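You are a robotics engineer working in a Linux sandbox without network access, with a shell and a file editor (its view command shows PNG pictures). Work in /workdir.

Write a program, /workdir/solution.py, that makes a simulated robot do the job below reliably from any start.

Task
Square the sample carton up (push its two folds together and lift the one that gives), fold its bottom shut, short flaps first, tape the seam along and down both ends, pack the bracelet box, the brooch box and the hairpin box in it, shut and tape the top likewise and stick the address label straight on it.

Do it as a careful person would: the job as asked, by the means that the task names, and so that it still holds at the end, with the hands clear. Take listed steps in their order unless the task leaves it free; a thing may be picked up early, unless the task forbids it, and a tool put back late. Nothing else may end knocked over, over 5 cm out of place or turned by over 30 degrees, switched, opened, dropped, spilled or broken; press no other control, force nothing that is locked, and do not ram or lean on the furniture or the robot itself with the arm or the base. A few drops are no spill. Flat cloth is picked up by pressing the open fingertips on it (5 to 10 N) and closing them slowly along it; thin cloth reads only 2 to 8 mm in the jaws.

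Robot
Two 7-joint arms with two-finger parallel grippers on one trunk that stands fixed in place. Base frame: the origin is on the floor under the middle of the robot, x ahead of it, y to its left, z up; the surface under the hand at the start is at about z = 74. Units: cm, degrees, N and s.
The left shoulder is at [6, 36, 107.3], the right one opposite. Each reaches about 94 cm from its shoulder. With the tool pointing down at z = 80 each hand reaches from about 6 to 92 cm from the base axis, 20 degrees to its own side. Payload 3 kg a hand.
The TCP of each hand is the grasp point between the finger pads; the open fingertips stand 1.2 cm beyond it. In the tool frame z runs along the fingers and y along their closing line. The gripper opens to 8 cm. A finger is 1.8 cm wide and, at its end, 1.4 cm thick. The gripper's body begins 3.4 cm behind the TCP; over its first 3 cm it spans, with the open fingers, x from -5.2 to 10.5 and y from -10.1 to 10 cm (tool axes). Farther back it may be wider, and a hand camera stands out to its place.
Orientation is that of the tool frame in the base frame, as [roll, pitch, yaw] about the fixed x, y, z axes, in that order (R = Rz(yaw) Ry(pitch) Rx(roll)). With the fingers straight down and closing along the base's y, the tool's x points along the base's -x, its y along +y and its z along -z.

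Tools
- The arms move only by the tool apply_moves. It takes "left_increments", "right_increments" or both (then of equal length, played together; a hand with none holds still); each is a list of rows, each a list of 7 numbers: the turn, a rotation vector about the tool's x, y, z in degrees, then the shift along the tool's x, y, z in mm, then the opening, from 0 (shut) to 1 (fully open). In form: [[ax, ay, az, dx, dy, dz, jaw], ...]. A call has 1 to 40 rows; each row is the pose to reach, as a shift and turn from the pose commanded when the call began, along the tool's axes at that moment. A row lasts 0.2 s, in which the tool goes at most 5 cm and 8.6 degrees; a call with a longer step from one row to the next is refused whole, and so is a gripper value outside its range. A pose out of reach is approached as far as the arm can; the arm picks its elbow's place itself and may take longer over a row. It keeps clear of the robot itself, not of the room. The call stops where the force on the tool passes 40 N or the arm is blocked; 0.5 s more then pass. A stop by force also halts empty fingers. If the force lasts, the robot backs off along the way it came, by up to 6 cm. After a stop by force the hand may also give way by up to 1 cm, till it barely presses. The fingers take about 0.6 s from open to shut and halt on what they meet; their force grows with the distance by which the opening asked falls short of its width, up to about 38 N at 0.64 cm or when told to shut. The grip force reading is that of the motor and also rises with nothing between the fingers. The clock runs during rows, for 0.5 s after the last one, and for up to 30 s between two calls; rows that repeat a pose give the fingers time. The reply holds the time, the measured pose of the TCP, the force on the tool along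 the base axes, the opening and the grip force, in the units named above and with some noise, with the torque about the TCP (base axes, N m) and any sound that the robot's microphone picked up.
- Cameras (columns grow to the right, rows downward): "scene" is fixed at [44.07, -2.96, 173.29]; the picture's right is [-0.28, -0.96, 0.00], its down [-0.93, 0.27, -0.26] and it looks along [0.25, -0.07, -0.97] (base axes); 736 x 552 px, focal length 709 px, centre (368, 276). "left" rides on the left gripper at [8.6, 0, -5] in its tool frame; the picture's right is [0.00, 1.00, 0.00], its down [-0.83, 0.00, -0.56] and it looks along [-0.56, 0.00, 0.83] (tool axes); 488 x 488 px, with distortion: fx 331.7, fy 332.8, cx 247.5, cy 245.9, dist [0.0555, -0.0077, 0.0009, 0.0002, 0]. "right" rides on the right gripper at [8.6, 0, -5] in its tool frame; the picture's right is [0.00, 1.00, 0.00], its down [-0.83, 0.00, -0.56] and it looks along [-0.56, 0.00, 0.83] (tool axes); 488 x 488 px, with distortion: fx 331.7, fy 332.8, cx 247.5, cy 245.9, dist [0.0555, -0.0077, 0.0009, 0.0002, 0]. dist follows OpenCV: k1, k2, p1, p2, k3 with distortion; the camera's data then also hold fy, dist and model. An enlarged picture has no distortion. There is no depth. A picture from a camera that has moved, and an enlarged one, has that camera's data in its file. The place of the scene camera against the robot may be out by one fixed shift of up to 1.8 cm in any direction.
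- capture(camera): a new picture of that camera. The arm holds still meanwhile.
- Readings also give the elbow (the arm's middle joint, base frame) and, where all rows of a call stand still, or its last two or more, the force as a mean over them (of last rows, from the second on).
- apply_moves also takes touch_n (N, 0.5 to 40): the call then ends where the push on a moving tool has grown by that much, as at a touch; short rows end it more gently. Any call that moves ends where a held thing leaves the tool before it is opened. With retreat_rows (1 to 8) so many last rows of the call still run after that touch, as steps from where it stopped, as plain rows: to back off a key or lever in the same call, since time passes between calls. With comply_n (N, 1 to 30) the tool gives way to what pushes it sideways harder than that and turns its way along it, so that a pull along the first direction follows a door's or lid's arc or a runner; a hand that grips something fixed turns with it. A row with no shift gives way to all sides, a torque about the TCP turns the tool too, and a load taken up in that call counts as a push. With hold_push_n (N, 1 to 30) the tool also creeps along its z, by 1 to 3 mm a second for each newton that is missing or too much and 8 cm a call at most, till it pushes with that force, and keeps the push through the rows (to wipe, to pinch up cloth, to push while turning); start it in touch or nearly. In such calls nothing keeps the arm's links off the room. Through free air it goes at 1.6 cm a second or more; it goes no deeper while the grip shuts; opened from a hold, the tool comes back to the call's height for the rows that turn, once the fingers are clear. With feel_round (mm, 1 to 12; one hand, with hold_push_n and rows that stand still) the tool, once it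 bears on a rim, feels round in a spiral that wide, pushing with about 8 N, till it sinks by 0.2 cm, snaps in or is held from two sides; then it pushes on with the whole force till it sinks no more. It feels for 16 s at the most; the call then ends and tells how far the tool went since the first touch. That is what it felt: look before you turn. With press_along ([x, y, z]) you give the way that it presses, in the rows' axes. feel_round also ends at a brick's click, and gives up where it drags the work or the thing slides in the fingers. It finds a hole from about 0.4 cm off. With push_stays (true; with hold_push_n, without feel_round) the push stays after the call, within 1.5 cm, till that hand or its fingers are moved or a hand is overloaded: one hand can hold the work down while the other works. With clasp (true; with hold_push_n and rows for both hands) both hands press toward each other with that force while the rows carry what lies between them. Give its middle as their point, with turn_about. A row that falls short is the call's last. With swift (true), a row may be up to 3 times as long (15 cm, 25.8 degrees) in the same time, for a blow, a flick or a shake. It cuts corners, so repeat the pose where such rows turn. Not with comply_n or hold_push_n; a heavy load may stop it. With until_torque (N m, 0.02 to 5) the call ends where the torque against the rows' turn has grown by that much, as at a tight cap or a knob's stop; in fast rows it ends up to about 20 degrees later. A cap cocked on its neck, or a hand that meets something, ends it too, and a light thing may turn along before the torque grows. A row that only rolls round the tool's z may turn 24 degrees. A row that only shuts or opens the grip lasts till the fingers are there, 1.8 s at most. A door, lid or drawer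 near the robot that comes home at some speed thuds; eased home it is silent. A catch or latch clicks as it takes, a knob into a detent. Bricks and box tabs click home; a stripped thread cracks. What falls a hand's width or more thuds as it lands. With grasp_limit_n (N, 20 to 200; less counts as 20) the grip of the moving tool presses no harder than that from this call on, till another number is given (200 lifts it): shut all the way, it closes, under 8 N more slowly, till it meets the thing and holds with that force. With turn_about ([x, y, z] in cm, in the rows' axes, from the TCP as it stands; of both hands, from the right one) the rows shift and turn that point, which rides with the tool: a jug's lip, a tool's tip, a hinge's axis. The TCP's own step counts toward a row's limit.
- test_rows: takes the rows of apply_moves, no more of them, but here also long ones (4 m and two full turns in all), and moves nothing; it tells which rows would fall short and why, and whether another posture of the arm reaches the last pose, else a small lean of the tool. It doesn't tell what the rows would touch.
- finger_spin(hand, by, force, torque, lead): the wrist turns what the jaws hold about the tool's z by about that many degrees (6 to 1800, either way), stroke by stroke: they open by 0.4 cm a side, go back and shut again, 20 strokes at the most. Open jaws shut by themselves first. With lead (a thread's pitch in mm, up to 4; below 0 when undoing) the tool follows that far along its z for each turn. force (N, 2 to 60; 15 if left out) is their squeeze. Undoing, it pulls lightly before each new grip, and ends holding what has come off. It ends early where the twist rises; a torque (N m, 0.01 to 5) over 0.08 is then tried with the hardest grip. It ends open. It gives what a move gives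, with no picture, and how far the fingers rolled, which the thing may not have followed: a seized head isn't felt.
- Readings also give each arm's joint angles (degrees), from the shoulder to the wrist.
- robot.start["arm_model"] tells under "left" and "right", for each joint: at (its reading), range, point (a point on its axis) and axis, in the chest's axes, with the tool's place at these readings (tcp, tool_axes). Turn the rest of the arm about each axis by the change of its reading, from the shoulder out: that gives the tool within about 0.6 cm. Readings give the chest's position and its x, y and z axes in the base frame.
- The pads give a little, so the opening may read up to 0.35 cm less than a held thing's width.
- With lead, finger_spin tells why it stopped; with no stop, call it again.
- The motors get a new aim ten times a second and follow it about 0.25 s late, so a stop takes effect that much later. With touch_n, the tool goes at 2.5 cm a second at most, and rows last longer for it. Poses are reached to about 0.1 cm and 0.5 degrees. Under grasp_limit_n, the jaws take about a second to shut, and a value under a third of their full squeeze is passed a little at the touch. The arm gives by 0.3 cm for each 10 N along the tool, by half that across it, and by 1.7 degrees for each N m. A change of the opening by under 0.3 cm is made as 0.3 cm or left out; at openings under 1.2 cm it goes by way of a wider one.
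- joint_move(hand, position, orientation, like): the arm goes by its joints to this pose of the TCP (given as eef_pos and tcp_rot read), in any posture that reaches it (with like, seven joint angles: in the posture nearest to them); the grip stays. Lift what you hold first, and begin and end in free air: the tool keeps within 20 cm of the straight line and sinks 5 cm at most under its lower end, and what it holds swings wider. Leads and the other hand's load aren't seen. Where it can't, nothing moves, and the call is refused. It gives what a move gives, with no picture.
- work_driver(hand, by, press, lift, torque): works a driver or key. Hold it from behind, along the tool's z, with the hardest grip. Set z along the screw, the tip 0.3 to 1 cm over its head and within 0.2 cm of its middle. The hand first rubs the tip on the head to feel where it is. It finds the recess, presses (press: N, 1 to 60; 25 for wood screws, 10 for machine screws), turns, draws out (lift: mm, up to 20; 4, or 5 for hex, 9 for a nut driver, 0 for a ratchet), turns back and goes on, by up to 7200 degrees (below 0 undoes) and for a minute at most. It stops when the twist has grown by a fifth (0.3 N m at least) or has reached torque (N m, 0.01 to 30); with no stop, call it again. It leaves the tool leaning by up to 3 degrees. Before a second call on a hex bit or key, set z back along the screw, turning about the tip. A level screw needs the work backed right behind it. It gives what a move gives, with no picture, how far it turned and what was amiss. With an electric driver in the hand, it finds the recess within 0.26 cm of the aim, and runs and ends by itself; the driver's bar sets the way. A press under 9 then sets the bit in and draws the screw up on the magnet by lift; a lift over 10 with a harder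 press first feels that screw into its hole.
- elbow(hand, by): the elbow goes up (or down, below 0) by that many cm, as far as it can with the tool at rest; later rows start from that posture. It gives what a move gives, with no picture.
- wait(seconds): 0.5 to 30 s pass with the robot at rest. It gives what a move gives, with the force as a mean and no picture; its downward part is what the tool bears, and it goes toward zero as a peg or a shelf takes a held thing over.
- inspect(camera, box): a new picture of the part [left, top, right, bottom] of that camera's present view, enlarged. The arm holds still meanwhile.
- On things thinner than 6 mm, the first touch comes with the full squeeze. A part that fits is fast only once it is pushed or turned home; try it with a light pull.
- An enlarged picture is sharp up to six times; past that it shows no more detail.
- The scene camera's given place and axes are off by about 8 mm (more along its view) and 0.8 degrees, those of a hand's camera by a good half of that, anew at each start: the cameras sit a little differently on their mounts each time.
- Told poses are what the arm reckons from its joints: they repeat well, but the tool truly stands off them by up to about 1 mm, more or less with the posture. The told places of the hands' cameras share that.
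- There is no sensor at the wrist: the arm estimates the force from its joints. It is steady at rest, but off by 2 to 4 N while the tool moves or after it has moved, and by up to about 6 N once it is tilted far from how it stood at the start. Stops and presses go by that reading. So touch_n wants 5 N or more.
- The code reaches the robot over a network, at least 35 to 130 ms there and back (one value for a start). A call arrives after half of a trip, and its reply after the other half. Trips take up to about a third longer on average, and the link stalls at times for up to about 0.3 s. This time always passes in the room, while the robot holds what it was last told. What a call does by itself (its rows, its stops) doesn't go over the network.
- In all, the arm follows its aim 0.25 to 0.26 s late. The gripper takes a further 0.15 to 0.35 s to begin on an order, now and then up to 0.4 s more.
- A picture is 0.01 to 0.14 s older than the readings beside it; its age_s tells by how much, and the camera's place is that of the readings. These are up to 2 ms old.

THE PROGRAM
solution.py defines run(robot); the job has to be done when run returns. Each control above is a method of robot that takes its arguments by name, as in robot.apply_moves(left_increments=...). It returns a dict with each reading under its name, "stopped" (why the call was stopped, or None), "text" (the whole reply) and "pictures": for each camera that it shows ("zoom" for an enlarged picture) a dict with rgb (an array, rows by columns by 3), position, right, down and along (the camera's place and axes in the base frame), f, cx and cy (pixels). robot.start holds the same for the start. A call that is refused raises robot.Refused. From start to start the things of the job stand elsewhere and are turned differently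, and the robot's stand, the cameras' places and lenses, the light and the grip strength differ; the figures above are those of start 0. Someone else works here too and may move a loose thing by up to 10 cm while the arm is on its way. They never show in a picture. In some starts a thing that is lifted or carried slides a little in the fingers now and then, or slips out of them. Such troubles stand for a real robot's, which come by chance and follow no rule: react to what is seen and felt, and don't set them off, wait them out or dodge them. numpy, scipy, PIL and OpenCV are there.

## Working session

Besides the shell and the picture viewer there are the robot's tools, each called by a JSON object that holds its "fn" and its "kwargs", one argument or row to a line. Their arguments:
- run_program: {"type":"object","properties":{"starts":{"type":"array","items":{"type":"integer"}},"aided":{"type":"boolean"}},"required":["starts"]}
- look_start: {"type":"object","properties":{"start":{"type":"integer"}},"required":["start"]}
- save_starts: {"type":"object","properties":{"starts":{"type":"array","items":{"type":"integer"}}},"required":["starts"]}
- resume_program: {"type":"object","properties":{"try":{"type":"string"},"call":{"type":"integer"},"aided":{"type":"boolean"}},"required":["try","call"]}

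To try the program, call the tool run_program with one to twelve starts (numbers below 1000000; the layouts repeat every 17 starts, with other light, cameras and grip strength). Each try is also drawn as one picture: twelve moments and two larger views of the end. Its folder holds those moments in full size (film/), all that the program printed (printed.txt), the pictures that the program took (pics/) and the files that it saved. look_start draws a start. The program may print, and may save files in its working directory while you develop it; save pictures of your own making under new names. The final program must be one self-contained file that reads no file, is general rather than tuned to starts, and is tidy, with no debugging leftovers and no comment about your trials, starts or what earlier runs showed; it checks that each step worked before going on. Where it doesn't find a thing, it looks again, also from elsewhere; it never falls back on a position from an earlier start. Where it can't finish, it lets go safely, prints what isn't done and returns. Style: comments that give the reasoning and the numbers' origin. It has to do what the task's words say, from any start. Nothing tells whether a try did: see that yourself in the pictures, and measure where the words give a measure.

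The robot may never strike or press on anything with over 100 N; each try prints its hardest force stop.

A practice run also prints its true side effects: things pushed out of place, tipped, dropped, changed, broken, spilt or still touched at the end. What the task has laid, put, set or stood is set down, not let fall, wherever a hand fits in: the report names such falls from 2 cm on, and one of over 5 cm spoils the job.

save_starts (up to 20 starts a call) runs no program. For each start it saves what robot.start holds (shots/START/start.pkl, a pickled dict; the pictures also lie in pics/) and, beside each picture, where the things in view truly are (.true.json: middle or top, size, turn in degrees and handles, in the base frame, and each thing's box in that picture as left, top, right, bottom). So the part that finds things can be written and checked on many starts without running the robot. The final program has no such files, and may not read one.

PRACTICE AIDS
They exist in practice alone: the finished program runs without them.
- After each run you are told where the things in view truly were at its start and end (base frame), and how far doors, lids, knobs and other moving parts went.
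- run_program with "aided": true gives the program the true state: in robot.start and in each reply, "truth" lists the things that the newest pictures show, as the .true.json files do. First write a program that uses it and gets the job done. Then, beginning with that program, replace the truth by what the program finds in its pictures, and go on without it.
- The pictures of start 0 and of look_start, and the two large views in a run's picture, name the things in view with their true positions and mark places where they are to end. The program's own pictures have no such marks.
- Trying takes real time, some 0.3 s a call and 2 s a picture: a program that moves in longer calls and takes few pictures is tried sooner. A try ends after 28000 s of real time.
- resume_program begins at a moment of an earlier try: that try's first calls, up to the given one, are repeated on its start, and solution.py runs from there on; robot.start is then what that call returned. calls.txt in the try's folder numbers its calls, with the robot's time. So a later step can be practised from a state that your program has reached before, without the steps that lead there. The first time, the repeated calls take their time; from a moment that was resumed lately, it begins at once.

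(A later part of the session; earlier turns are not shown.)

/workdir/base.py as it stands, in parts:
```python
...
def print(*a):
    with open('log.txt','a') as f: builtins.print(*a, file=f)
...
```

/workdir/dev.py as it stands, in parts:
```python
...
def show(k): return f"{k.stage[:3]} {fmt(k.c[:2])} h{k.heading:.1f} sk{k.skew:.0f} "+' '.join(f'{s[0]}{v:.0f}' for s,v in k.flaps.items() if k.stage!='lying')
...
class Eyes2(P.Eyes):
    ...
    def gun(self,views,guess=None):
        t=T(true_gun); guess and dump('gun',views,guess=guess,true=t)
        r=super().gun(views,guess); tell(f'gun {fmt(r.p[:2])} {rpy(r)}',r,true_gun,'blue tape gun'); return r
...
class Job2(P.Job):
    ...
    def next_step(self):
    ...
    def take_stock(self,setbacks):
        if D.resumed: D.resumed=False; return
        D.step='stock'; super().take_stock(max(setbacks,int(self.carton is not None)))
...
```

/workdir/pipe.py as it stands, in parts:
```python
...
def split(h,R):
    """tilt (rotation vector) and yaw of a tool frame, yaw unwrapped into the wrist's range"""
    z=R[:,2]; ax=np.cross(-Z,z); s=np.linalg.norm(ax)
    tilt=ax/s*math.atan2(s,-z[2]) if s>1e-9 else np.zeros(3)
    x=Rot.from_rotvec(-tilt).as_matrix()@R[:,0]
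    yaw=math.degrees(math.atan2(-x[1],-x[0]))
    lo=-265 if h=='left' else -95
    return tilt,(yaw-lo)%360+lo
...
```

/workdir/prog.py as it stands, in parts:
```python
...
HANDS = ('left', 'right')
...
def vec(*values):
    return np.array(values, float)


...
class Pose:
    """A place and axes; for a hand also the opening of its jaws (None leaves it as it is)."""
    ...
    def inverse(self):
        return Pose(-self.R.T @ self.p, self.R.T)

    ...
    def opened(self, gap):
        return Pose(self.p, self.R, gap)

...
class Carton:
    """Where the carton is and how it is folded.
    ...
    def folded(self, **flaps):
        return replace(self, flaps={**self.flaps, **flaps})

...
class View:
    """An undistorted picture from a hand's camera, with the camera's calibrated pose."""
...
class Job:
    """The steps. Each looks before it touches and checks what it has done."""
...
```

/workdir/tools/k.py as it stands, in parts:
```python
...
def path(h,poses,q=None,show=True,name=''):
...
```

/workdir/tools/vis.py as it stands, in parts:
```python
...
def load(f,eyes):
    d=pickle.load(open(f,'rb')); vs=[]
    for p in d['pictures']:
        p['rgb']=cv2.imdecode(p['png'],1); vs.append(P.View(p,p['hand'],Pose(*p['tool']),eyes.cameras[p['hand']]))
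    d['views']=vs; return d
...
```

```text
truly, parts that move: sample carton back bottom flap turns from 90 (shut) to 0 (open) degrees: 0 at the start, -6.9 to 90.6 on the way, 90 at the end; sample carton front bottom flap turns from 90 (shut) to 0 (open) degrees: 0 at the start, -0.3 to 90.6 on the way, 90 at the end; sample carton left bottom flap turns from 90 (shut) to 0 (open) degrees: 0 at the start, 0 to 148.1 on the way, 89.7 at the end; sample carton right bottom flap turns from 90 (shut) to 0 (open) degrees: -0 at the start, -0 to 159.7 on the way, 89.7 at the end; sample carton back wall turns from 90 (shut) to 0 (open) degrees: 178 at the start, 72.3 to 178 on the way, 92.6 at the end; sample carton left wall turns from 90 (shut) to 0 (open) degrees: 2 at the start, 2 to 107.7 on the way, 87.4 at the end; sample carton right wall turns from 90 (shut) to 0 (open) degrees: 2 at the start, 2 to 107.7 on the way, 87.4 at the end; sample carton back top flap turns from 90 (shut) to 0 (open) degrees: 0 at the start, -148.1 to 90.4 on the way, 90.3 at the end
Setback: stopped in row 6 (left hand): the held thing left the tool; the commanded pose is now the measured one
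The carton is packed, taped and labelled.

start 161: the program ran to its end; ended at 1116 s after 436 calls; force stops 0; side effects: none; picture: runs/123_start161/film.png
truly, at the start (base frame, cm): sample carton middle [57.3, -29.7, 74.2], turned -55.0 degrees; bracelet box middle [47.2, -10.7, 75.6], turned 102.0 degrees; sample carton inside top [53.8, -32.1, 81.8], turned -55.0 degrees; brooch box middle [65.1, 2.0, 75.8], turned 123.0 degrees; hairpin box middle [50.5, -0.1, 75.5], turned 126.0 degrees; address label middle [77.3, 0.7, 81.5], turned -115.0 degrees; sample carton back bottom flap middle [58.7, -47.0, 75.1], turned to 0.0 degrees (shut 90.0, open 0.0); sample carton front bottom flap middle [50.2, -34.7, 74.2], turned to 0.0 degrees (shut 90.0, open 0.0); sample carton left bottom flap middle [48.5, -31.6, 74.8], turned to 0.0 degrees (shut 90.0, open 0.0); sample carton back wall middle [65.8, -42.0, 75.1], turned to 178.0 degrees (shut 90.0, open 0.0); sample carton left wall middle [55.3, -26.9, 74.8], turned to 2.0 degrees (shut 90.0, open 0.0); sample carton left top flap middle [62.0, -22.1, 74.8], turned to 0.0 degrees (shut 90.0, open 0.0); blue tape gun middle [57.6, -73.8, 76.9], turned 6.0 degrees; sample carton back top flap middle [72.9, -37.1, 75.1], turned to 0.0 degrees (shut 90.0, open 0.0); label feeder middle [79.7, -0.4, 77.7], turned -115.0 degrees; sample carton front top flap middle [64.4, -24.8, 74.2], turned to 0.0 degrees (shut 90.0, open 0.0)
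truly, at the end (base frame, cm): sample carton middle [60.7, -11.1, 79.0], turned -59.0 degrees; address label middle [57.5, -13.1, 84.0], turned -149.0 degrees; sample carton right top flap middle [58.0, -21.7, 83.0], turned to 95.7 degrees (shut 90.0, open 0.0); sample carton back top flap middle [51.2, -17.6, 83.8], turned to 90.4 degrees (shut 90.0, open 0.0); sample carton right wall middle [60.1, -24.9, 79.0], turned to 87.4 degrees (shut 90.0, open 0.0); sample carton back wall middle [47.9, -19.6, 79.0], turned to 92.6 degrees (shut 90.0, open 0.0); sample carton front top flap middle [57.5, -13.0, 83.8], turned to 90.4 degrees (shut 90.0, open 0.0); sample carton left top flap middle [50.6, -8.9, 83.0], turned to 95.6 degrees (shut 90.0, open 0.0); blue tape gun middle [57.7, -73.7, 76.9], turned 6.0 degrees
truly, parts that move: sample carton back bottom flap turns from 90 (shut) to 0 (open) degrees: 0 at the start, -7.1 to 90.6 on the way, 89.9 at the end; sample carton front bottom flap turns from 90 (shut) to 0 (open) degrees: 0 at the start, -0.9 to 90.5 on the way, 90 at the end; sample carton left bottom flap turns from 90 (shut) to 0 (open) degrees: 0 at the start, 0 to 144.1 on the way, 89.7 at the end; sample carton back wall turns from 90 (shut) to 0 (open) degrees: 178 at the start, 72.6 to 178 on the way, 92.6 at the end; sample carton left wall turns from 90 (shut) to 0 (open) degrees: 2 at the start, 2 to 107.4 on the way, 87.4 at the end; sample carton left top flap turns from 90 (shut) to 0 (open) degrees: 0 at the start, -1.1 to 156.7 on the way, 95.6 at the end; sample carton back top flap turns from 90 (shut) to 0 (open) degrees: 0 at the start, -148.8 to 90.5 on the way, 90.4 at the end; sample carton front top flap turns from 90 (shut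) to 0 (open) degrees: 0 at the start, -139.1 to 90.5 on the way, 90.4 at the end
The carton is packed, taped and labelled.

start 162: the program ran to its end; ended at 1249 s after 521 calls; force stops 0; side effects: none; picture: runs/123_start162/film.png
truly, at the start (base frame, cm): bracelet box middle [67.8, -0.3, 75.6], turned -85.0 degrees; sample carton inside top [72.3, -15.2, 81.8], turned -159.0 degrees; brooch box middle [64.7, 12.2, 75.8], turned 116.0 degrees; hairpin box middle [65.9, 22.2, 75.5], turned -113.0 degrees; address label middle [91.0, 11.5, 81.5], turned -78.0 degrees; sample carton right bottom flap middle [53.6, -18.0, 74.4], turned to -0.0 degrees (shut 90.0, open 0.0); sample carton right wall middle [56.5, -25.7, 74.4], turned to 2.0 degrees (shut 90.0, open 0.0); sample carton back bottom flap middle [56.7, -16.4, 75.1], turned to 0.0 degrees (shut 90.0, open 0.0); sample carton back wall middle [59.8, -24.5, 75.1], turned to 178.0 degrees (shut 90.0, open 0.0); sample carton right top flap middle [59.5, -33.4, 74.4], turned to -0.0 degrees (shut 90.0, open 0.0); sample carton back top flap middle [62.9, -32.5, 75.1], turned to 0.0 degrees (shut 90.0, open 0.0); sample carton front bottom flap middle [70.7, -11.0, 74.2], turned to 0.0 degrees (shut 90.0, open 0.0); sample carton left bottom flap middle [74.1, -10.1, 74.8], turned to 0.0 degrees (shut 90.0, open 0.0); sample carton left wall middle [77.1, -17.8, 74.8], turned to 2.0 degrees (shut 90.0, open 0.0); sample carton front top flap middle [76.9, -27.1, 74.2], turned to 0.0 degrees (shut 90.0, open 0.0); label feeder middle [93.6, 12.0, 77.7], turned -78.0 degrees
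truly, at the end (base frame, cm): sample carton middle [60.8, -10.4, 79.0], turned -59.0 degrees; address label middle [57.5, -12.4, 84.0], turned -149.0 degrees; sample carton right top flap middle [58.1, -21.0, 83.1], turned to 94.5 degrees (shut 90.0, open 0.0); sample carton back top flap middle [51.3, -16.9, 83.8], turned to 90.3 degrees (shut 90.0, open 0.0); sample carton right wall middle [60.2, -24.2, 79.0], turned to 87.4 degrees (shut 90.0, open 0.0); sample carton back wall middle [48.0, -18.9, 79.0], turned to 92.6 degrees (shut 90.0, open 0.0); sample carton front top flap middle [57.5, -12.4, 83.8], turned to 90.5 degrees (shut 90.0, open 0.0); sample carton back bottom flap middle [51.3, -16.9, 74.2], turned to 89.9 degrees (shut 90.0, open 0.0); sample carton left top flap middle [50.7, -8.3, 83.0], turned to 96.2 degrees (shut 90.0, open 0.0)
truly, parts that move: sample carton right bottom flap turns from 90 (shut) to 0 (open) degrees: -0 at the start, -0 to 158.2 on the way, 89.8 at the end; sample carton right wall turns from 90 (shut) to 0 (open) degrees: 2 at the start, 2 to 106.9 on the way, 87.4 at the end; sample carton back bottom flap turns from 90 (shut) to 0 (open) degrees: 0 at the start, -6.8 to 90.5 on the way, 89.9 at the end; sample carton back wall turns from 90 (shut) to 0 (open) degrees: 178 at the start, 73.1 to 178 on the way, 92.6 at the end; sample carton right top flap turns from 90 (shut) to 0 (open) degrees: -0 at the start, -0 to 155.6 on the way, 94.5 at the end; sample carton back top flap turns from 90 (shut) to 0 (open) degrees: 0 at the start, -149.7 to 90.4 on the way, 90.3 at the end; sample carton front bottom flap turns from 90 (shut) to 0 (open) degrees: 0 at the start, -0.4 to 90.3 on the way, 90 at the end; sample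 carton left bottom flap turns from 90 (shut) to 0 (open) degrees: 0 at the start, 0 to 147.6 on the way, 89.7 at the end
Setback: stopped in row 4 (right hand): the held thing left the tool; the commanded pose is now the measured one
Setback: stopped in row 5 (left hand): the held thing left the tool; the commanded pose is now the measured one
The carton is packed, taped and labelled.

start 163: the program ran to its end; ended at 1086 s after 413 calls; force stops 0; side effects: none; picture: runs/123_start163/film.png
truly, at the start (base frame, cm): sample carton middle [64.6, -25.4, 74.2], turned -94.0 degrees; bracelet box middle [73.5, -1.5, 75.6], turned -75.0 degrees; sample carton inside top [60.4, -25.1, 81.8], turned -94.0 degrees; brooch box middle [65.2, 13.9, 75.8], turned -99.0 degrees; hairpin box middle [51.2, -7.2, 75.5], turned 92.0 degrees; address label middle [84.9, 8.6, 81.5], turned -89.0 degrees; sample carton back bottom flap middle [55.0, -39.7, 75.1], turned to 0.0 degrees (shut 90.0, open 0.0); sample carton front bottom flap middle [56.0, -24.8, 74.2], turned to 0.0 degrees (shut 90.0, open 0.0); sample carton left bottom flap middle [56.6, -21.3, 74.8], turned to 0.0 degrees (shut 90.0, open 0.0); sample carton right bottom flap middle [55.2, -43.3, 74.4], turned to -0.0 degrees (shut 90.0, open 0.0); sample carton back wall middle [63.6, -40.3, 75.1], turned to 178.0 degrees (shut 90.0, open 0.0); label feeder middle [87.5, 8.7, 77.7], turned -89.0 degrees; sample carton left wall middle [64.8, -21.9, 74.8], turned to 2.0 degrees (shut 90.0, open 0.0); sample carton right wall middle [63.4, -43.8, 74.4], turned to 2.0 degrees (shut 90.0, open 0.0); sample carton back top flap middle [72.2, -40.9, 75.1], turned to 0.0 degrees (shut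 90.0, open 0.0); sample carton front top flap middle [73.2, -25.9, 74.2], turned to 0.0 degrees (shut 90.0, open 0.0)
truly, at the end (base frame, cm): sample carton middle [61.2, -10.7, 79.0], turned -59.0 degrees; address label middle [57.9, -12.7, 84.0], turned -149.0 degrees; sample carton right top flap middle [58.4, -21.4, 83.2], turned to 93.1 degrees (shut 90.0, open 0.0); sample carton back top flap middle [51.6, -17.2, 83.8], turned to 90.3 degrees (shut 90.0, open 0.0); sample carton right wall middle [60.5, -24.6, 79.0], turned to 87.4 degrees (shut 90.0, open 0.0); blue tape gun middle [61.3, -59.3, 76.9], turned 14.0 degrees; sample carton back wall middle [48.3, -19.2, 79.0], turned to 92.6 degrees (shut 90.0, open 0.0); sample carton front top flap middle [57.9, -12.7, 83.8], turned to 90.4 degrees (shut 90.0, open 0.0); sample carton left top flap middle [51.1, -8.6, 83.0], turned to 96.0 degrees (shut 90.0, open 0.0)
truly, parts that move: sample carton back bottom flap turns from 90 (shut) to 0 (open) degrees: 0 at the start, -7.1 to 90.4 on the way, 90 at the end; sample carton front bottom flap turns from 90 (shut) to 0 (open) degrees: 0 at the start, -0.4 to 90.3 on the way, 90 at the end; sample carton left bottom flap turns from 90 (shut) to 0 (open) degrees: 0 at the start, 0 to 146 on the way, 89.7 at the end; sample carton right bottom flap turns from 90 (shut) to 0 (open) degrees: -0 at the start, -0 to 159.3 on the way, 89.7 at the end; sample carton back wall turns from 90 (shut) to 0 (open) degrees: 178 at the start, 72.7 to 178 on the way, 92.6 at the end; sample carton left wall turns from 90 (shut) to 0 (open) degrees: 2 at the start, 2 to 107.3 on the way, 87.4 at the end; sample carton right wall turns from 90 (shut) to 0 (open) degrees: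 2 at the start, 2 to 107.3 on the way, 87.4 at the end; sample carton back top flap turns from 90 (shut) to 0 (open) degrees: 0 at the start, -148.3 to 90.4 on the way, 90.3 at the end
The carton is packed, taped and labelled.

start 164: the program did not end by itself; ended at 474 s after 208 calls; force stops 0; side effects: none; picture: runs/123_start164/film.png
truly, at the start (base frame, cm): sample carton middle [76.6, -21.5, 74.2], turned -99.0 degrees; bracelet box middle [74.1, -0.4, 75.6], turned -32.0 degrees; sample carton inside top [72.4, -20.9, 81.8], turned -99.0 degrees; brooch box middle [62.7, -3.1, 75.8], turned 94.0 degrees; hairpin box middle [73.9, 14.4, 75.5], turned -169.0 degrees; address label middle [88.4, 9.3, 81.5], turned -98.0 degrees; sample carton back bottom flap middle [65.8, -35.1, 75.1], turned to 0.0 degrees (shut 90.0, open 0.0); sample carton back wall middle [74.3, -36.4, 75.1], turned to 178.0 degrees (shut 90.0, open 0.0); sample carton front bottom flap middle [68.0, -20.2, 74.2], turned to 0.0 degrees (shut 90.0, open 0.0); sample carton left bottom flap middle [69.0, -16.8, 74.8], turned to 0.0 degrees (shut 90.0, open 0.0); sample carton back top flap middle [82.8, -37.7, 75.1], turned to 0.0 degrees (shut 90.0, open 0.0); sample carton left wall middle [77.1, -18.1, 74.8], turned to 2.0 degrees (shut 90.0, open 0.0); label feeder middle [91.0, 8.9, 77.7], turned -98.0 degrees; blue tape gun middle [78.1, -59.6, 76.9], turned -15.0 degrees; sample carton front top flap middle [85.1, -22.8, 74.2], turned to 0.0 degrees (shut 90.0, open 0.0); sample carton left top flap middle [85.2, -19.3, 74.8], turned to 0.0 degrees (shut 90.0, open 0.0)
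truly, at the end (base frame, cm): sample carton middle [47.9, -17.9, 86.4], turned -58.0 degrees; bracelet box middle [49.6, 22.0, 75.6], turned -90.0 degrees; sample carton inside top [54.4, -13.8, 90.6], turned -58.0 degrees; brooch box middle [63.9, 19.9, 75.8], turned -180.0 degrees; hairpin box middle [73.9, 14.4, 75.5], turned -169.0 degrees; address label middle [88.4, 9.3, 81.5], turned -98.0 degrees; sample carton back bottom flap middle [58.6, -11.9, 93.5], turned to 53.4 degrees (shut 90.0, open 0.0); sample carton left bottom flap middle [50.5, -7.9, 90.3], turned to 97.3 degrees (shut 90.0, open 0.0); sample carton left wall middle [48.6, -4.6, 86.4], turned to 87.4 degrees (shut 90.0, open 0.0); sample carton back wall middle [61.2, -10.3, 86.4], turned to 92.6 degrees (shut 90.0, open 0.0); sample carton front bottom flap middle [50.5, -16.3, 93.5], turned to 53.4 degrees (shut 90.0, open 0.0); sample carton right wall middle [60.5, -23.5, 86.4], turned to 87.4 degrees (shut 90.0, open 0.0); sample carton right bottom flap middle [58.6, -20.3, 90.2], turned to 99.0 degrees (shut 90.0, open 0.0); sample carton left top flap middle [48.6, -4.6, 78.2], turned to -0.9 degrees (shut 90.0, open 0.0); sample carton back top flap middle [61.1, -10.3, 77.8], turned to 1.4 degrees (shut 90.0, open 0.0); blue tape gun middle [78.1, -59.6, 76.9], turned -15.0 degrees
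truly, parts that move: sample carton back bottom flap turns from 90 (shut) to 0 (open) degrees: 0 at the start, -7.4 to 90.5 on the way, 53.4 at the end; sample carton back wall turns from 90 (shut) to 0 (open) degrees: 178 at the start, 72.4 to 178 on the way, 92.6 at the end; sample carton front bottom flap turns from 90 (shut) to 0 (open) degrees: 0 at the start, -0.7 to 90.5 on the way, 53.4 at the end; sample carton left bottom flap turns from 90 (shut) to 0 (open) degrees: 0 at the start, 0 to 143.6 on the way, 97.3 at the end; sample carton back top flap turns from 90 (shut) to 0 (open) degrees: 0 at the start, 0 to 3.1 on the way, 1.4 at the end; sample carton left wall turns from 90 (shut) to 0 (open) degrees: 2 at the start, 2 to 107.6 on the way, 87.4 at the end; sample carton front top flap turns from 90 (shut) to 0 (open) degrees: 0 at the start, -1.4 to 1.9 on the way, 0.5 at the end; sample carton left top flap turns from 90 (shut) to 0 (open) degrees: 0 at the start, -0.9 to 0 on the way, -0.9 at the end
Setback: stopped in row 19 (left hand): the held thing left the tool; the commanded pose is now the measured one
Setback: it found no way there; nothing moved

start 165: the program ran to its end; ended at 1621 s after 675 calls; force stops 0; side effects: none; picture: runs/123_start165/film.png
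truly, at the start (base frame, cm): sample carton middle [63.1, -24.3, 74.2], turned -62.0 degrees; bracelet box middle [67.3, -3.8, 75.6], turned -69.0 degrees; sample carton inside top [59.4, -26.3, 81.8], turned -62.0 degrees; brooch box middle [59.4, 14.4, 75.8], turned -2.0 degrees; hairpin box middle [71.6, 16.2, 75.5], turned -143.0 degrees; address label middle [88.0, 6.0, 81.5], turned -62.0 degrees; sample carton left bottom flap middle [54.2, -25.1, 74.8], turned to 0.0 degrees (shut 90.0, open 0.0); sample carton front bottom flap middle [55.5, -28.4, 74.2], turned to 0.0 degrees (shut 90.0, open 0.0); sample carton left wall middle [61.5, -21.2, 74.8], turned to 2.0 degrees (shut 90.0, open 0.0); sample carton back bottom flap middle [62.6, -41.6, 75.1], turned to 0.0 degrees (shut 90.0, open 0.0); sample carton back wall middle [70.2, -37.5, 75.1], turned to 178.0 degrees (shut 90.0, open 0.0); sample carton left top flap middle [68.7, -17.3, 74.8], turned to 0.0 degrees (shut 90.0, open 0.0); sample carton front top flap middle [70.7, -20.2, 74.2], turned to 0.0 degrees (shut 90.0, open 0.0); sample carton back top flap middle [77.8, -33.4, 75.1], turned to 0.0 degrees (shut 90.0, open 0.0); blue tape gun middle [76.6, -56.6, 76.9], turned 18.0 degrees
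truly, at the end (base frame, cm): sample carton middle [60.5, -9.5, 79.0], turned -58.0 degrees; address label middle [57.5, -11.8, 84.0], turned -148.0 degrees; sample carton right top flap middle [57.9, -20.2, 83.0], turned to 96.6 degrees (shut 90.0, open 0.0); sample carton back top flap middle [51.0, -16.2, 83.8], turned to 90.4 degrees (shut 90.0, open 0.0); sample carton right wall middle [60.1, -23.3, 79.0], turned to 87.4 degrees (shut 90.0, open 0.0); sample carton back wall middle [47.8, -18.2, 79.0], turned to 92.6 degrees (shut 90.0, open 0.0); sample carton front top flap middle [57.2, -11.5, 83.8], turned to 90.5 degrees (shut 90.0, open 0.0)
truly, parts that move: sample carton left bottom flap turns from 90 (shut) to 0 (open) degrees: 0 at the start, 0 to 145.5 on the way, 89.7 at the end; sample carton front bottom flap turns from 90 (shut) to 0 (open) degrees: 0 at the start, -0.3 to 90.5 on the way, 90 at the end; sample carton left wall turns from 90 (shut) to 0 (open) degrees: 2 at the start, 2 to 107.6 on the way, 87.4 at the end; sample carton back bottom flap turns from 90 (shut) to 0 (open) degrees: 0 at the start, -7 to 90.6 on the way, 90 at the end; sample carton back wall turns from 90 (shut) to 0 (open) degrees: 178 at the start, 72.4 to 178 on the way, 92.6 at the end; sample carton left top flap turns from 90 (shut) to 0 (open) degrees: 0 at the start, -1 to 164.2 on the way, 100.2 at the end; sample carton front top flap turns from 90 (shut) to 0 (open) degrees: 0 at the start, -141.8 to 90.6 on the way, 90.5 at the end; sample carton back top flap turns from 90 (shut) to 0 (open) degrees: 0 at the start, -146.2 to 90.5 on the way, 90.4 at the end
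Setback: stopped in row 15 (right hand): the held thing left the tool; the commanded pose is now the measured one
Setback: stopped in row 13 (right hand): the held thing left the tool; the commanded pose is now the measured one
The carton is packed, taped and labelled.

start 166: the program ran to its end; ended at 1209 s after 489 calls; force stops 0; side effects: none; picture: runs/123_start166/film.png
truly, at the start (base frame, cm): bracelet box middle [59.8, -7.0, 75.6], turned -177.0 degrees; sample carton inside top [75.7, -24.3, 81.8], turned -157.0 degrees; brooch box middle [45.8, 0.4, 75.8], turned -57.0 degrees; hairpin box middle [83.0, 20.6, 75.5], turned 166.0 degrees; address label middle [78.4, 3.5, 81.5], turned -96.0 degrees; sample carton back wall middle [63.5, -34.0, 75.1], turned to 178.0 degrees (shut 90.0, open 0.0); sample carton right wall middle [60.3, -35.4, 74.4], turned to 2.0 degrees (shut 90.0, open 0.0); sample carton right top flap middle [63.6, -43.0, 74.4], turned to -0.0 degrees (shut 90.0, open 0.0); sample carton back top flap middle [66.9, -42.0, 75.1], turned to 0.0 degrees (shut 90.0, open 0.0); sample carton right bottom flap middle [57.1, -27.8, 74.4], turned to -0.0 degrees (shut 90.0, open 0.0); sample carton back bottom flap middle [60.1, -26.1, 75.1], turned to 0.0 degrees (shut 90.0, open 0.0); sample carton front top flap middle [80.7, -36.1, 74.2], turned to 0.0 degrees (shut 90.0, open 0.0); sample carton front bottom flap middle [73.9, -20.2, 74.2], turned to 0.0 degrees (shut 90.0, open 0.0); sample carton left wall middle [80.6, -26.8, 74.8], turned to 2.0 degrees (shut 90.0, open 0.0); sample carton left top flap middle [83.8, -34.3, 74.8], turned to 0.0 degrees (shut 90.0, open 0.0); sample carton left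 bottom flap middle [77.3, -19.2, 74.8], turned to 0.0 degrees (shut 90.0, open 0.0)
truly, at the end (base frame, cm): sample carton middle [61.2, -10.7, 79.0], turned -58.0 degrees; address label middle [58.0, -12.6, 84.0], turned -149.0 degrees; sample carton right top flap middle [58.6, -21.4, 83.1], turned to 95.0 degrees (shut 90.0, open 0.0); sample carton back top flap middle [51.7, -17.3, 83.8], turned to 90.4 degrees (shut 90.0, open 0.0); sample carton right wall middle [60.7, -24.5, 79.0], turned to 87.4 degrees (shut 90.0, open 0.0); sample carton back wall middle [48.5, -19.3, 79.0], turned to 92.6 degrees (shut 90.0, open 0.0); sample carton front top flap middle [57.9, -12.7, 83.8], turned to 90.4 degrees (shut 90.0, open 0.0); sample carton left top flap middle [51.1, -8.6, 83.1], turned to 94.9 degrees (shut 90.0, open 0.0)
truly, parts that move: sample carton back wall turns from 90 (shut) to 0 (open) degrees: 178 at the start, 72.4 to 178 on the way, 92.6 at the end; sample carton right wall turns from 90 (shut) to 0 (open) degrees: 2 at the start, 2 to 107.6 on the way, 87.4 at the end; sample carton right top flap turns from 90 (shut) to 0 (open) degrees: -0 at the start, -0 to 156.7 on the way, 95 at the end; sample carton back top flap turns from 90 (shut) to 0 (open) degrees: 0 at the start, -149.6 to 90.5 on the way, 90.4 at the end; sample carton right bottom flap turns from 90 (shut) to 0 (open) degrees: -0 at the start, -0 to 157.7 on the way, 89.9 at the end; sample carton back bottom flap turns from 90 (shut) to 0 (open) degrees: 0 at the start, -6.6 to 90.6 on the way, 90 at the end; sample carton front top flap turns from 90 (shut) to 0 (open) degrees: 0 at the start, -137.6 to 90.4 on the way, 90.4 at the end; sample carton front bottom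 flap turns from 90 (shut) to 0 (open) degrees: 0 at the start, -0.6 to 90.6 on the way, 90 at the end
Setback: the right camera could not be calibrated on the table
The carton is packed, taped and labelled.

start 167: the program ran to its end; ended at 1046 s after 397 calls; force stops 0; side effects: none; picture: runs/123_start167/film.png
truly, at the start (base frame, cm): bracelet box middle [52.6, 10.9, 75.6], turned -41.0 degrees; sample carton inside top [56.1, -17.9, 81.8], turned -101.0 degrees; brooch box middle [64.7, -0.6, 75.8], turned 37.0 degrees; hairpin box middle [59.0, 26.7, 75.5], turned 178.0 degrees; address label middle [80.5, 9.7, 81.5], turned -108.0 degrees; sample carton back bottom flap middle [49.0, -31.8, 75.1], turned to 0.0 degrees (shut 90.0, open 0.0); sample carton back wall middle [57.5, -33.4, 75.1], turned to 178.0 degrees (shut 90.0, open 0.0); sample carton front bottom flap middle [51.8, -17.0, 74.2], turned to 0.0 degrees (shut 90.0, open 0.0); sample carton left bottom flap middle [52.8, -13.7, 74.8], turned to 0.0 degrees (shut 90.0, open 0.0); sample carton left wall middle [60.9, -15.2, 74.8], turned to 2.0 degrees (shut 90.0, open 0.0); sample carton back top flap middle [65.9, -35.0, 75.1], turned to 0.0 degrees (shut 90.0, open 0.0); label feeder middle [82.9, 8.9, 77.7], turned -108.0 degrees; sample carton front top flap middle [68.7, -20.2, 74.2], turned to 0.0 degrees (shut 90.0, open 0.0); sample carton left top flap middle [69.0, -16.7, 74.8], turned to 0.0 degrees (shut 90.0, open 0.0); blue tape gun middle [63.1, -55.5, 76.9], turned 7.0 degrees
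truly, at the end (base frame, cm): sample carton middle [61.0, -10.6, 79.0], turned -59.0 degrees; address label middle [57.8, -12.7, 84.0], turned -149.0 degrees; sample carton right top flap middle [58.4, -21.3, 83.0], turned to 95.7 degrees (shut 90.0, open 0.0); sample carton back top flap middle [51.5, -17.2, 83.8], turned to 90.4 degrees (shut 90.0, open 0.0); blue tape gun middle [63.3, -55.4, 76.9], turned 7.0 degrees; sample carton right wall middle [60.5, -24.5, 79.0], turned to 87.4 degrees (shut 90.0, open 0.0); sample carton back wall middle [48.3, -19.2, 79.0], turned to 92.6 degrees (shut 90.0, open 0.0); sample carton front top flap middle [57.8, -12.6, 83.8], turned to 90.4 degrees (shut 90.0, open 0.0); sample carton left top flap middle [50.9, -8.5, 83.2], turned to 93.9 degrees (shut 90.0, open 0.0)
truly, parts that move: sample carton back bottom flap turns from 90 (shut) to 0 (open) degrees: 0 at the start, -7.4 to 90.5 on the way, 90 at the end; sample carton back wall turns from 90 (shut) to 0 (open) degrees: 178 at the start, 73.1 to 178 on the way, 92.6 at the end; sample carton front bottom flap turns from 90 (shut) to 0 (open) degrees: 0 at the start, -0.2 to 90.4 on the way, 90 at the end; sample carton left bottom flap turns from 90 (shut) to 0 (open) degrees: 0 at the start, 0 to 146.6 on the way, 89.7 at the end; sample carton left wall turns from 90 (shut) to 0 (open) degrees: 2 at the start, 2 to 106.9 on the way, 87.4 at the end; sample carton back top flap turns from 90 (shut) to 0 (open) degrees: 0 at the start, -149.7 to 90.5 on the way, 90.4 at the end; sample carton front top flap turns from 90 (shut) to 0 (open) degrees: 0 at the start, -138.1 to 90.4 on the way, 90.4 at the end; sample carton left top flap turns from 90 (shut)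 to 0 (open) degrees: 0 at the start, -1 to 154.7 on the way, 93.9 at the end
The carton is packed, taped and labelled.

start 168: the program ran to its end; ended at 1016 s after 411 calls; force stops 0; side effects: none; picture: runs/123_start168/film.png
truly, at the start (base frame, cm): sample carton middle [68.3, -8.3, 74.2], turned -91.0 degrees; bracelet box middle [71.2, 10.9, 75.6], turned -99.0 degrees; sample carton inside top [64.1, -8.2, 81.8], turned -91.0 degrees; brooch box middle [53.4, 9.0, 75.8], turned -12.0 degrees; hairpin box middle [68.7, 27.9, 75.5], turned 110.0 degrees; address label middle [86.0, 8.8, 81.5], turned -74.0 degrees; sample carton back bottom flap middle [59.4, -23.1, 75.1], turned to 0.0 degrees (shut 90.0, open 0.0); sample carton back wall middle [68.0, -23.3, 75.1], turned to 178.0 degrees (shut 90.0, open 0.0); sample carton front bottom flap middle [59.7, -8.1, 74.2], turned to 0.0 degrees (shut 90.0, open 0.0); sample carton left bottom flap middle [60.1, -4.6, 74.8], turned to 0.0 degrees (shut 90.0, open 0.0); sample carton left wall middle [68.3, -4.8, 74.8], turned to 2.0 degrees (shut 90.0, open 0.0); sample carton back top flap middle [76.7, -23.4, 75.1], turned to 0.0 degrees (shut 90.0, open 0.0); sample carton front top flap middle [76.9, -8.4, 74.2], turned to 0.0 degrees (shut 90.0, open 0.0); sample carton left top flap middle [76.6, -4.9, 74.8], turned to 0.0 degrees (shut 90.0, open 0.0)
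truly, at the end (base frame, cm): sample carton middle [60.6, -8.4, 79.0], turned -58.0 degrees; address label middle [57.5, -10.6, 84.0], turned -148.0 degrees; sample carton right top flap middle [58.1, -19.1, 83.0], turned to 95.7 degrees (shut 90.0, open 0.0); sample carton back top flap middle [51.2, -15.1, 83.8], turned to 90.4 degrees (shut 90.0, open 0.0); sample carton right wall middle [60.3, -22.2, 79.0], turned to 87.4 degrees (shut 90.0, open 0.0); sample carton back wall middle [48.0, -17.1, 79.0], turned to 92.6 degrees (shut 90.0, open 0.0); blue tape gun middle [70.4, -53.9, 76.9], turned 25.0 degrees; sample carton front top flap middle [57.4, -10.4, 83.8], turned to 90.4 degrees (shut 90.0, open 0.0)
truly, parts that move: sample carton back bottom flap turns from 90 (shut) to 0 (open) degrees: 0 at the start, -6.8 to 90.4 on the way, 90 at the end; sample carton back wall turns from 90 (shut) to 0 (open) degrees: 178 at the start, 72.6 to 178 on the way, 92.6 at the end; sample carton front bottom flap turns from 90 (shut) to 0 (open) degrees: 0 at the start, -0.5 to 90.3 on the way, 90 at the end; sample carton left bottom flap turns from 90 (shut) to 0 (open) degrees: 0 at the start, 0 to 146.8 on the way, 89.7 at the end; sample carton left wall turns from 90 (shut) to 0 (open) degrees: 2 at the start, 2 to 107.4 on the way, 87.4 at the end; sample carton back top flap turns from 90 (shut) to 0 (open) degrees: 0 at the start, -149.4 to 90.5 on the way, 90.4 at the end; sample carton front top flap turns from 90 (shut) to 0 (open) degrees: 0 at the start, -138.8 to 90.4 on the way, 90.4 at the end; sample carton left top flap turns from 90 (shut) to 0 (open) degrees: 0 at the start, -1 to 154.3 on the way, 94.4 at the end
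The carton is packed, taped and labelled.
```

```bash
cd /workdir; ls runs/123_start164; cat runs/123_start164/printed.txt; tail -42 runs/123_start164/calls.txt | cut -c1-220; ls -la --time-style=full-iso runs/123_start164 runs/123_start165 | head -40
```

```text
calls.txt
film
film.png
pics
printed.txt
solution.py
Setback: stopped in row 19 (left hand): the held thing left the tool; the commanded pose is now the measured one
Setback: it found no way there; nothing moved
165 412.8 s apply_moves
166 415.6 s joint_move
167 417.6 s apply_moves
168 417.7 s capture
169 419.0 s apply_moves
170 422.9 s apply_moves
171 424.2 s apply_moves
172 425.6 s apply_moves
173 426.8 s apply_moves
174 429.1 s joint_move
175 429.2 s capture
176 432.9 s joint_move
177 436.1 s apply_moves
178 437.5 s apply_moves
179 438.9 s apply_moves
180 440.6 s apply_moves
181 441.7 s apply_moves
182 443.5 s joint_move
183 445.7 s joint_move
184 446.9 s apply_moves
185 447.0 s capture
186 447.1 s capture
187 451.2 s joint_move
188 455.1 s joint_move
189 455.2 s capture
190 455.3 s capture
191 457.2 s joint_move
192 459.6 s joint_move
193 459.7 s capture
194 459.7 s capture
195 461.6 s joint_move
196 463.3 s joint_move
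197 463.4 s capture
198 463.5 s capture
199 466.3 s joint_move
200 469.7 s joint_move
201 469.8 s capture
202 469.9 s capture
203 472.0 s joint_move
204 474.0 s joint_move
205 474.1 s capture
206 474.2 s capture
runs/123_start164:
total 1632
drwxr-xr-x   4 agent agent    4096 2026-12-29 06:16:57.636075190 +0000 .
drwxr-xr-x 197 agent agent    4096 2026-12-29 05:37:33.623975480 +0000 ..
-rw-r--r--   1 agent agent    4485 1970-01-01 00:00:00.000000000 +0000 calls.txt
drwxr-xr-x   2 agent agent    4096 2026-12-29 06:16:56.892075159 +0000 film
-rw-r--r--   1 agent agent 1526952 1970-01-01 00:00:00.000000000 +0000 film.png
drwxr-xr-x   2 agent agent    4096 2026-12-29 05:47:27.867695381 +0000 pics
-rw-r--r--   1 agent agent     159 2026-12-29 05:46:46.895998816 +0000 printed.txt
-rw-r--r--   1 agent agent  113403 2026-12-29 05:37:00.084094515 +0000 solution.py

runs/123_start165:
total 1696
drwxr-xr-x   4 agent agent    4096 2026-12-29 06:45:21.860147071 +0000 .
drwxr-xr-x 197 agent agent    4096 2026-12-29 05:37:33.623975480 +0000 ..
-rw-r--r--   1 agent agent   15441 1970-01-01 00:00:00.000000000 +0000 calls.txt
drwxr-xr-x   2 agent agent    4096 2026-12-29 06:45:21.800147069 +0000 film
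-rw-r--r--   1 agent agent 1573187 1970-01-01 00:00:00.000000000 +0000 film.png
drwxr-xr-x   2 agent agent   12288 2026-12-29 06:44:32.172144976 +0000 pics
-rw-r--r--   1 agent agent     270 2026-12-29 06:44:41.272145359 +0000 printed.txt
-rw-r--r--   1 agent agent  113403 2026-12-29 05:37:15.375188552 +0000 solution.py
```

View /workdir/runs/123_start164/film.png

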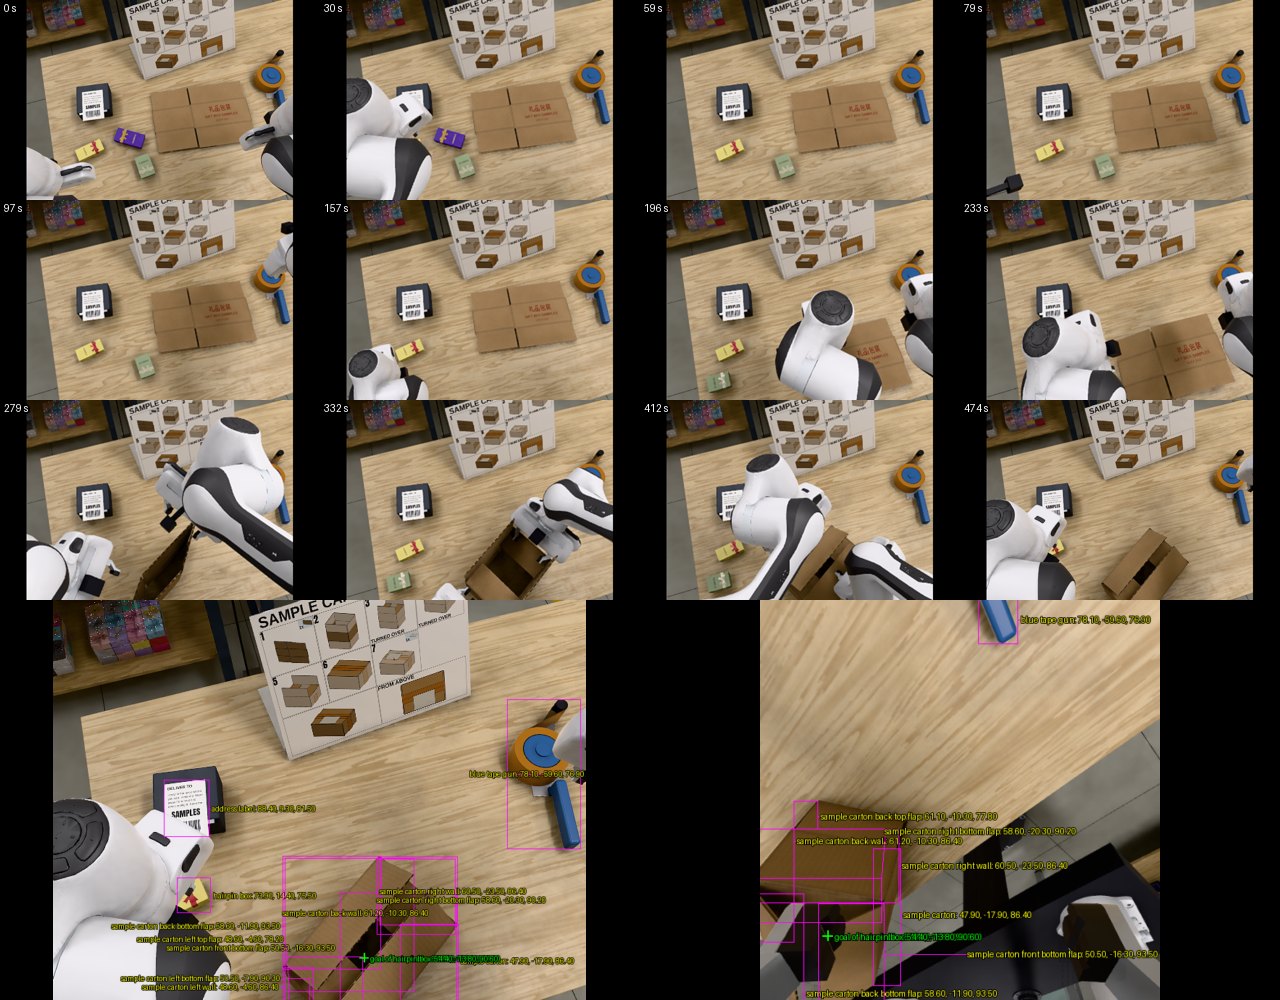

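```bash
cd /workdir; ls -la --time-style=full-iso runs/123_start164/pics | tail -30; cat runs/123_start164/pics/$(ls runs/123_start164/pics | grep json | tail -1); ls runs/123_start164/pics | wc -l; nproc; free -g; cat tools/t_cal.py
```

```text
-rw-r--r-- 1 agent agent    278 1970-01-01 00:00:00.000000000 +0000 188_right.json
-rw-r--r-- 1 agent agent 288804 1970-01-01 00:00:00.000000000 +0000 188_right.png
-rw-r--r-- 1 agent agent    274 1970-01-01 00:00:00.000000000 +0000 201_left.json
-rw-r--r-- 1 agent agent 365826 1970-01-01 00:00:00.000000000 +0000 201_left.png
-rw-r--r-- 1 agent agent    277 1970-01-01 00:00:00.000000000 +0000 208_right.json
-rw-r--r-- 1 agent agent 284204 1970-01-01 00:00:00.000000000 +0000 208_right.png
-rw-r--r-- 1 agent agent    274 1970-01-01 00:00:00.000000000 +0000 221_left.json
-rw-r--r-- 1 agent agent 364614 1970-01-01 00:00:00.000000000 +0000 221_left.png
-rw-r--r-- 1 agent agent    273 1970-01-01 00:00:00.000000000 +0000 222_right.json
-rw-r--r-- 1 agent agent 317582 1970-01-01 00:00:00.000000000 +0000 222_right.png
-rw-r--r-- 1 agent agent    275 1970-01-01 00:00:00.000000000 +0000 225_left.json
-rw-r--r-- 1 agent agent 326042 1970-01-01 00:00:00.000000000 +0000 225_left.png
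-rw-r--r-- 1 agent agent    279 1970-01-01 00:00:00.000000000 +0000 226_right.json
-rw-r--r-- 1 agent agent 262740 1970-01-01 00:00:00.000000000 +0000 226_right.png
-rw-r--r-- 1 agent agent    274 1970-01-01 00:00:00.000000000 +0000 230_left.json
-rw-r--r-- 1 agent agent 377733 1970-01-01 00:00:00.000000000 +0000 230_left.png
-rw-r--r-- 1 agent agent    274 1970-01-01 00:00:00.000000000 +0000 231_right.json
-rw-r--r-- 1 agent agent 316363 1970-01-01 00:00:00.000000000 +0000 231_right.png
-rw-r--r-- 1 agent agent    273 1970-01-01 00:00:00.000000000 +0000 234_left.json
-rw-r--r-- 1 agent agent 380160 1970-01-01 00:00:00.000000000 +0000 234_left.png
-rw-r--r-- 1 agent agent    274 1970-01-01 00:00:00.000000000 +0000 235_right.json
-rw-r--r-- 1 agent agent 310186 1970-01-01 00:00:00.000000000 +0000 235_right.png
-rw-r--r-- 1 agent agent    271 1970-01-01 00:00:00.000000000 +0000 238_left.json
-rw-r--r-- 1 agent agent 363977 1970-01-01 00:00:00.000000000 +0000 238_left.png
-rw-r--r-- 1 agent agent    274 1970-01-01 00:00:00.000000000 +0000 239_right.json
-rw-r--r-- 1 agent agent 314512 1970-01-01 00:00:00.000000000 +0000 239_right.png
-rw-r--r-- 1 agent agent    278 1970-01-01 00:00:00.000000000 +0000 242_left.json
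-rw-r--r-- 1 agent agent 352035 1970-01-01 00:00:00.000000000 +0000 242_left.png
-rw-r--r-- 1 agent agent    278 1970-01-01 00:00:00.000000000 +0000 243_right.json
-rw-r--r-- 1 agent agent 289804 1970-01-01 00:00:00.000000000 +0000 243_right.png
{"position": [68.13, -55.18, 112.91], "right": [-0.7057, -0.7086, -0.0009], "down": [-0.5848, 0.5819, 0.5651], "along": [-0.3999, 0.3994, -0.825], "f": 331.7, "cx": 247.5, "cy": 245.9, "fy": 332.8, "dist": [0.0555, -0.0077, 0.0009, 0.0002, 0], "model": "radial", "age_s": 0.029}104
2
               total        used        free      shared  buff/cache   available
Mem:               3           0           3           0           0           3
Swap:              0           0           0
import sys,glob,pickle; sys.path.insert(0,'/workdir'); sys.path.insert(0,'/workdir/tools')
import dev, prog as P
from prog import *
from multiprocessing import Pool
def one(f):
    d=pickle.load(open(f,'rb')); e=Eyes(None); views=[]
    for p in d['pictures']:
        p=dict(p); p['rgb']=cv2.imdecode(p['png'],1); views.append(View(p,p['hand'],Pose(*p['tool']),e.cameras[p['hand']]))
    keep=[]; gm=e.grain_matches
    def g(*a): keep[:]=gm(*a); return list(keep)
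    e.grain_matches=g
    try: e.calibrate(views); r='ok'
    except Snag as s: r=str(s)
    ag=[sum((np.linalg.norm(a.on_plane(h,TABLE)-b.on_plane(t,TABLE),axis=1)<.25).sum() for a,h,b,t in keep if hand in (a.hand,b.hand)) for hand in HANDS]
    clip=[np.mean([(v.rgb[...,0]>250).mean() for v in views if v.hand==h]) for h in HANDS]
    return f.split('/')[1],f[-15:-11],ag,np.round(clip,2),[np.round(e.cameras[h].wood,2) for h in HANDS],r
if __name__=='__main__':
    fs=sorted(sum([glob.glob(f'runs/{p}_start*/looks/*survey.pkl') for p in sys.argv[1:]],[]))
    for r in Pool(8).map(one,fs): print(*r)
```

```bash
cd /workdir; ls runs/123_start164/pics | grep png | tr '\n' ' '; cat > tools/pv.py <<'E'
"""views from an unaided run's pics folder"""
import sys,glob,json,os; sys.path.insert(0,'/workdir')
import dev, prog as P
from prog import *
CAM=Pose(vec(8.6,0,-5),Rotation.from_matrix(np.column_stack([(0,1,0),(-.83,0,-.56),(-.56,0,.83)])).as_matrix())
def files(run): return [f for f in sorted(glob.glob(f'/workdir/runs/{run}/pics/*.png')) if 'scene' not in f and not os.path.basename(f).startswith('000')]
def view(f,eyes,gap=8):
    d=json.load(open(f[:-4]+'.json')); d['rgb']=cv2.imread(f)[...,::-1].copy(); hand=f[:-4].split('_')[-1]
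    told=Pose(vec(*d['position']),Rotation.from_matrix(np.column_stack([d[a] for a in('right','down','along')])).as_matrix())
    return View(d,hand,(told@CAM.inverse()).opened(gap),eyes.cameras[hand])
E
cat > /tmp/r164.py <<'E'
import sys; sys.path.insert(0,'/workdir/tools')
from pv import *
import faulthandler,time,resource; faulthandler.dump_traceback_later(240,exit=True)
fs=files('123_start164')
class R: Refused=type('Refused',(Exception,),{}); start={h+k:v for h in HANDS for k,v in(('_eef_pos',[0,0,0]),('_tcp_rot',[0,0,0]),('_gripper_width',8))}
job=Job(R); e=job.eyes
job.look_round=lambda s:[view(f,e) for f in (fs[-12:] if s else fs[:6])]
t=time.time(); job.take_stock(0); print('first',time.time()-t,dev.show(job.carton),job.gun.p,job.gun.heading,job.work_place)
k=Carton(vec(54.4,-13.8,0),-58,'bottom up',87.4).folded(left=97,right=97)
job.carton,job.next_carton=k.folded(near=90,far=90),k.folded(near=40,far=40); job.creased.add('bottom up')
t=time.time(); job.take_stock(2); print('second',time.time()-t,dev.show(job.carton),job.gun.p,job.gun.heading,{n:b.p for n,b in job.boxes.items()})
print(job.next_step(), resource.getrusage(0).ru_maxrss/1e3,'MB')
E
python3 /tmp/r164.py
```

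```text
000_left.png 000_right.png 000_scene.png 004_left.png 005_right.png 009_left.png 010_right.png 014_left.png 015_right.png 021_left.png 024_left.png 040_left.png 041_right.png 046_left.png 047_right.png 050_left.png 051_right.png 055_left.png 056_right.png 060_left.png 061_right.png 065_left.png 066_right.png 072_left.png 075_left.png 084_left.png 089_right.png 100_right.png 105_left.png 106_right.png 124_left.png 125_right.png 142_left.png 143_right.png 171_left.png 172_right.png 187_left.png 188_right.png 201_left.png 208_right.png 221_left.png 222_right.png 225_left.png 226_right.png 230_left.png 231_right.png 234_left.png 235_right.png 238_left.png 239_right.png 242_left.png 243_right.png first 10.791207790374756 lyi [75.2 -28.8] h-98.6 sk2  [ 68.61 -58.79  76.9 ] -14.77004244282745 [ 55. -15.   0.]
second 55.580597162246704 bot [54.5 -14.1] h-57.7 sk87 l97 r97 n53 f54 [ 68.64 -58.84  76.9 ] -14.619310043884827 {'bracelet': array([49.6 , 22.01, 75.6 ]), 'brooch': array([63.92, 19.91, 75.8 ]), 'hairpin': array([73.83, 14.45, 75.5 ])}
<bound method Job.tape_seam of <prog.Job object at 0x7f9e0dceecf0>> 968.652 MB
```

```bash
cd /workdir; cat > /tmp/mem.py <<'E'
import sys; sys.path.insert(0,'/workdir/tools')
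from pv import *
import time,resource,tracemalloc
fs=files('123_start164')
class R: Refused=type('Refused',(Exception,),{}); start={h+k:v for h in HANDS for k,v in(('_eef_pos',[0,0,0]),('_tcp_rot',[0,0,0]),('_gripper_width',8))}
job=Job(R); e=job.eyes; V=[]
def lr(s): V[:]=[view(f,e) for f in (fs[-12:] if s else fs[:6])]; return V
job.look_round=lr
print('base',resource.getrusage(0).ru_maxrss/1e3)
tracemalloc.start(); depth=[0]
def wrapm(n):
    f=getattr(e,n)
    def g(*a,**k):
        top=depth[0]==0; depth[0]+=1
        if top: tracemalloc.reset_peak(); t=time.process_time()
        try: return f(*a,**k)
        finally:
            depth[0]-=1
            if top: c,p=tracemalloc.get_traced_memory(); print(f'  {n} now {c/1e6:.0f} peak {p/1e6:.0f} maps {sum(len(v.cue_maps) for v in V)} t {time.process_time()-t:.1f} rss {resource.getrusage(0).ru_maxrss/1e3:.0f}')
    setattr(e,n,g)
for n in 'calibrate find_table gun fallen_gun label leaflet likeliest box fallen_box'.split(): wrapm(n)
job.take_stock(0); print('first',dev.show(job.carton),job.gun.p,job.gun.heading)
k=Carton(vec(54.4,-13.8,0),-58,'bottom up',87.4).folded(left=97,right=97)
job.carton,job.next_carton=k.folded(near=90,far=90),k.folded(near=40,far=40); job.creased.add('bottom up')
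job.take_stock(2); print('second',dev.show(job.carton),job.gun.p,job.gun.heading,{n:b.p for n,b in job.boxes.items()})
E
python3 /tmp/mem.py; free -m
```

```text
base 96.496
  calibrate now 50 peak 190 maps 0 t 3.4 rss 312
  find_table now 62 peak 123 maps 0 t 0.2 rss 312
  gun now 119 peak 136 maps 20 t 1.5 rss 312
  label now 156 peak 173 maps 33 t 0.9 rss 312
  leaflet now 176 peak 192 maps 40 t 1.1 rss 312
  likeliest now 256 peak 274 maps 68 t 4.2 rss 382
  box now 288 peak 305 maps 79 t 0.7 rss 414
  box now 331 peak 348 maps 94 t 0.9 rss 455
  box now 385 peak 402 maps 113 t 1.0 rss 507
first lyi [75.2 -28.8] h-98.6 sk2  [ 68.61 -58.79  76.9 ] -14.77004244282745
  find_table now 124 peak 187 maps 0 t 0.4 rss 600
  fallen_gun now 272 peak 319 maps 52 t 12.6 rss 600
  label now 349 peak 367 maps 79 t 1.8 rss 600
  leaflet now 392 peak 408 maps 94 t 2.0 rss 600
  likeliest now 607 peak 624 maps 169 t 66.9 rss 745
  fallen_box now 684 peak 701 maps 196 t 1.8 rss 823
  fallen_box now 764 peak 781 maps 224 t 2.2 rss 906
  fallen_box now 855 peak 873 maps 256 t 2.4 rss 998
second bot [54.5 -14.1] h-57.7 sk87 l97 r97 n53 f54 [ 68.64 -58.84  76.9 ] -14.619310043884827 {'bracelet': array([49.6 , 22.01, 75.6 ]), 'brooch': array([63.92, 19.91, 75.8 ]), 'hairpin': array([73.83, 14.45, 75.5 ])}
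               total        used        free      shared  buff/cache   available
Mem:            3984         447        3321          13         458        3537
Swap:              0           0           0
```

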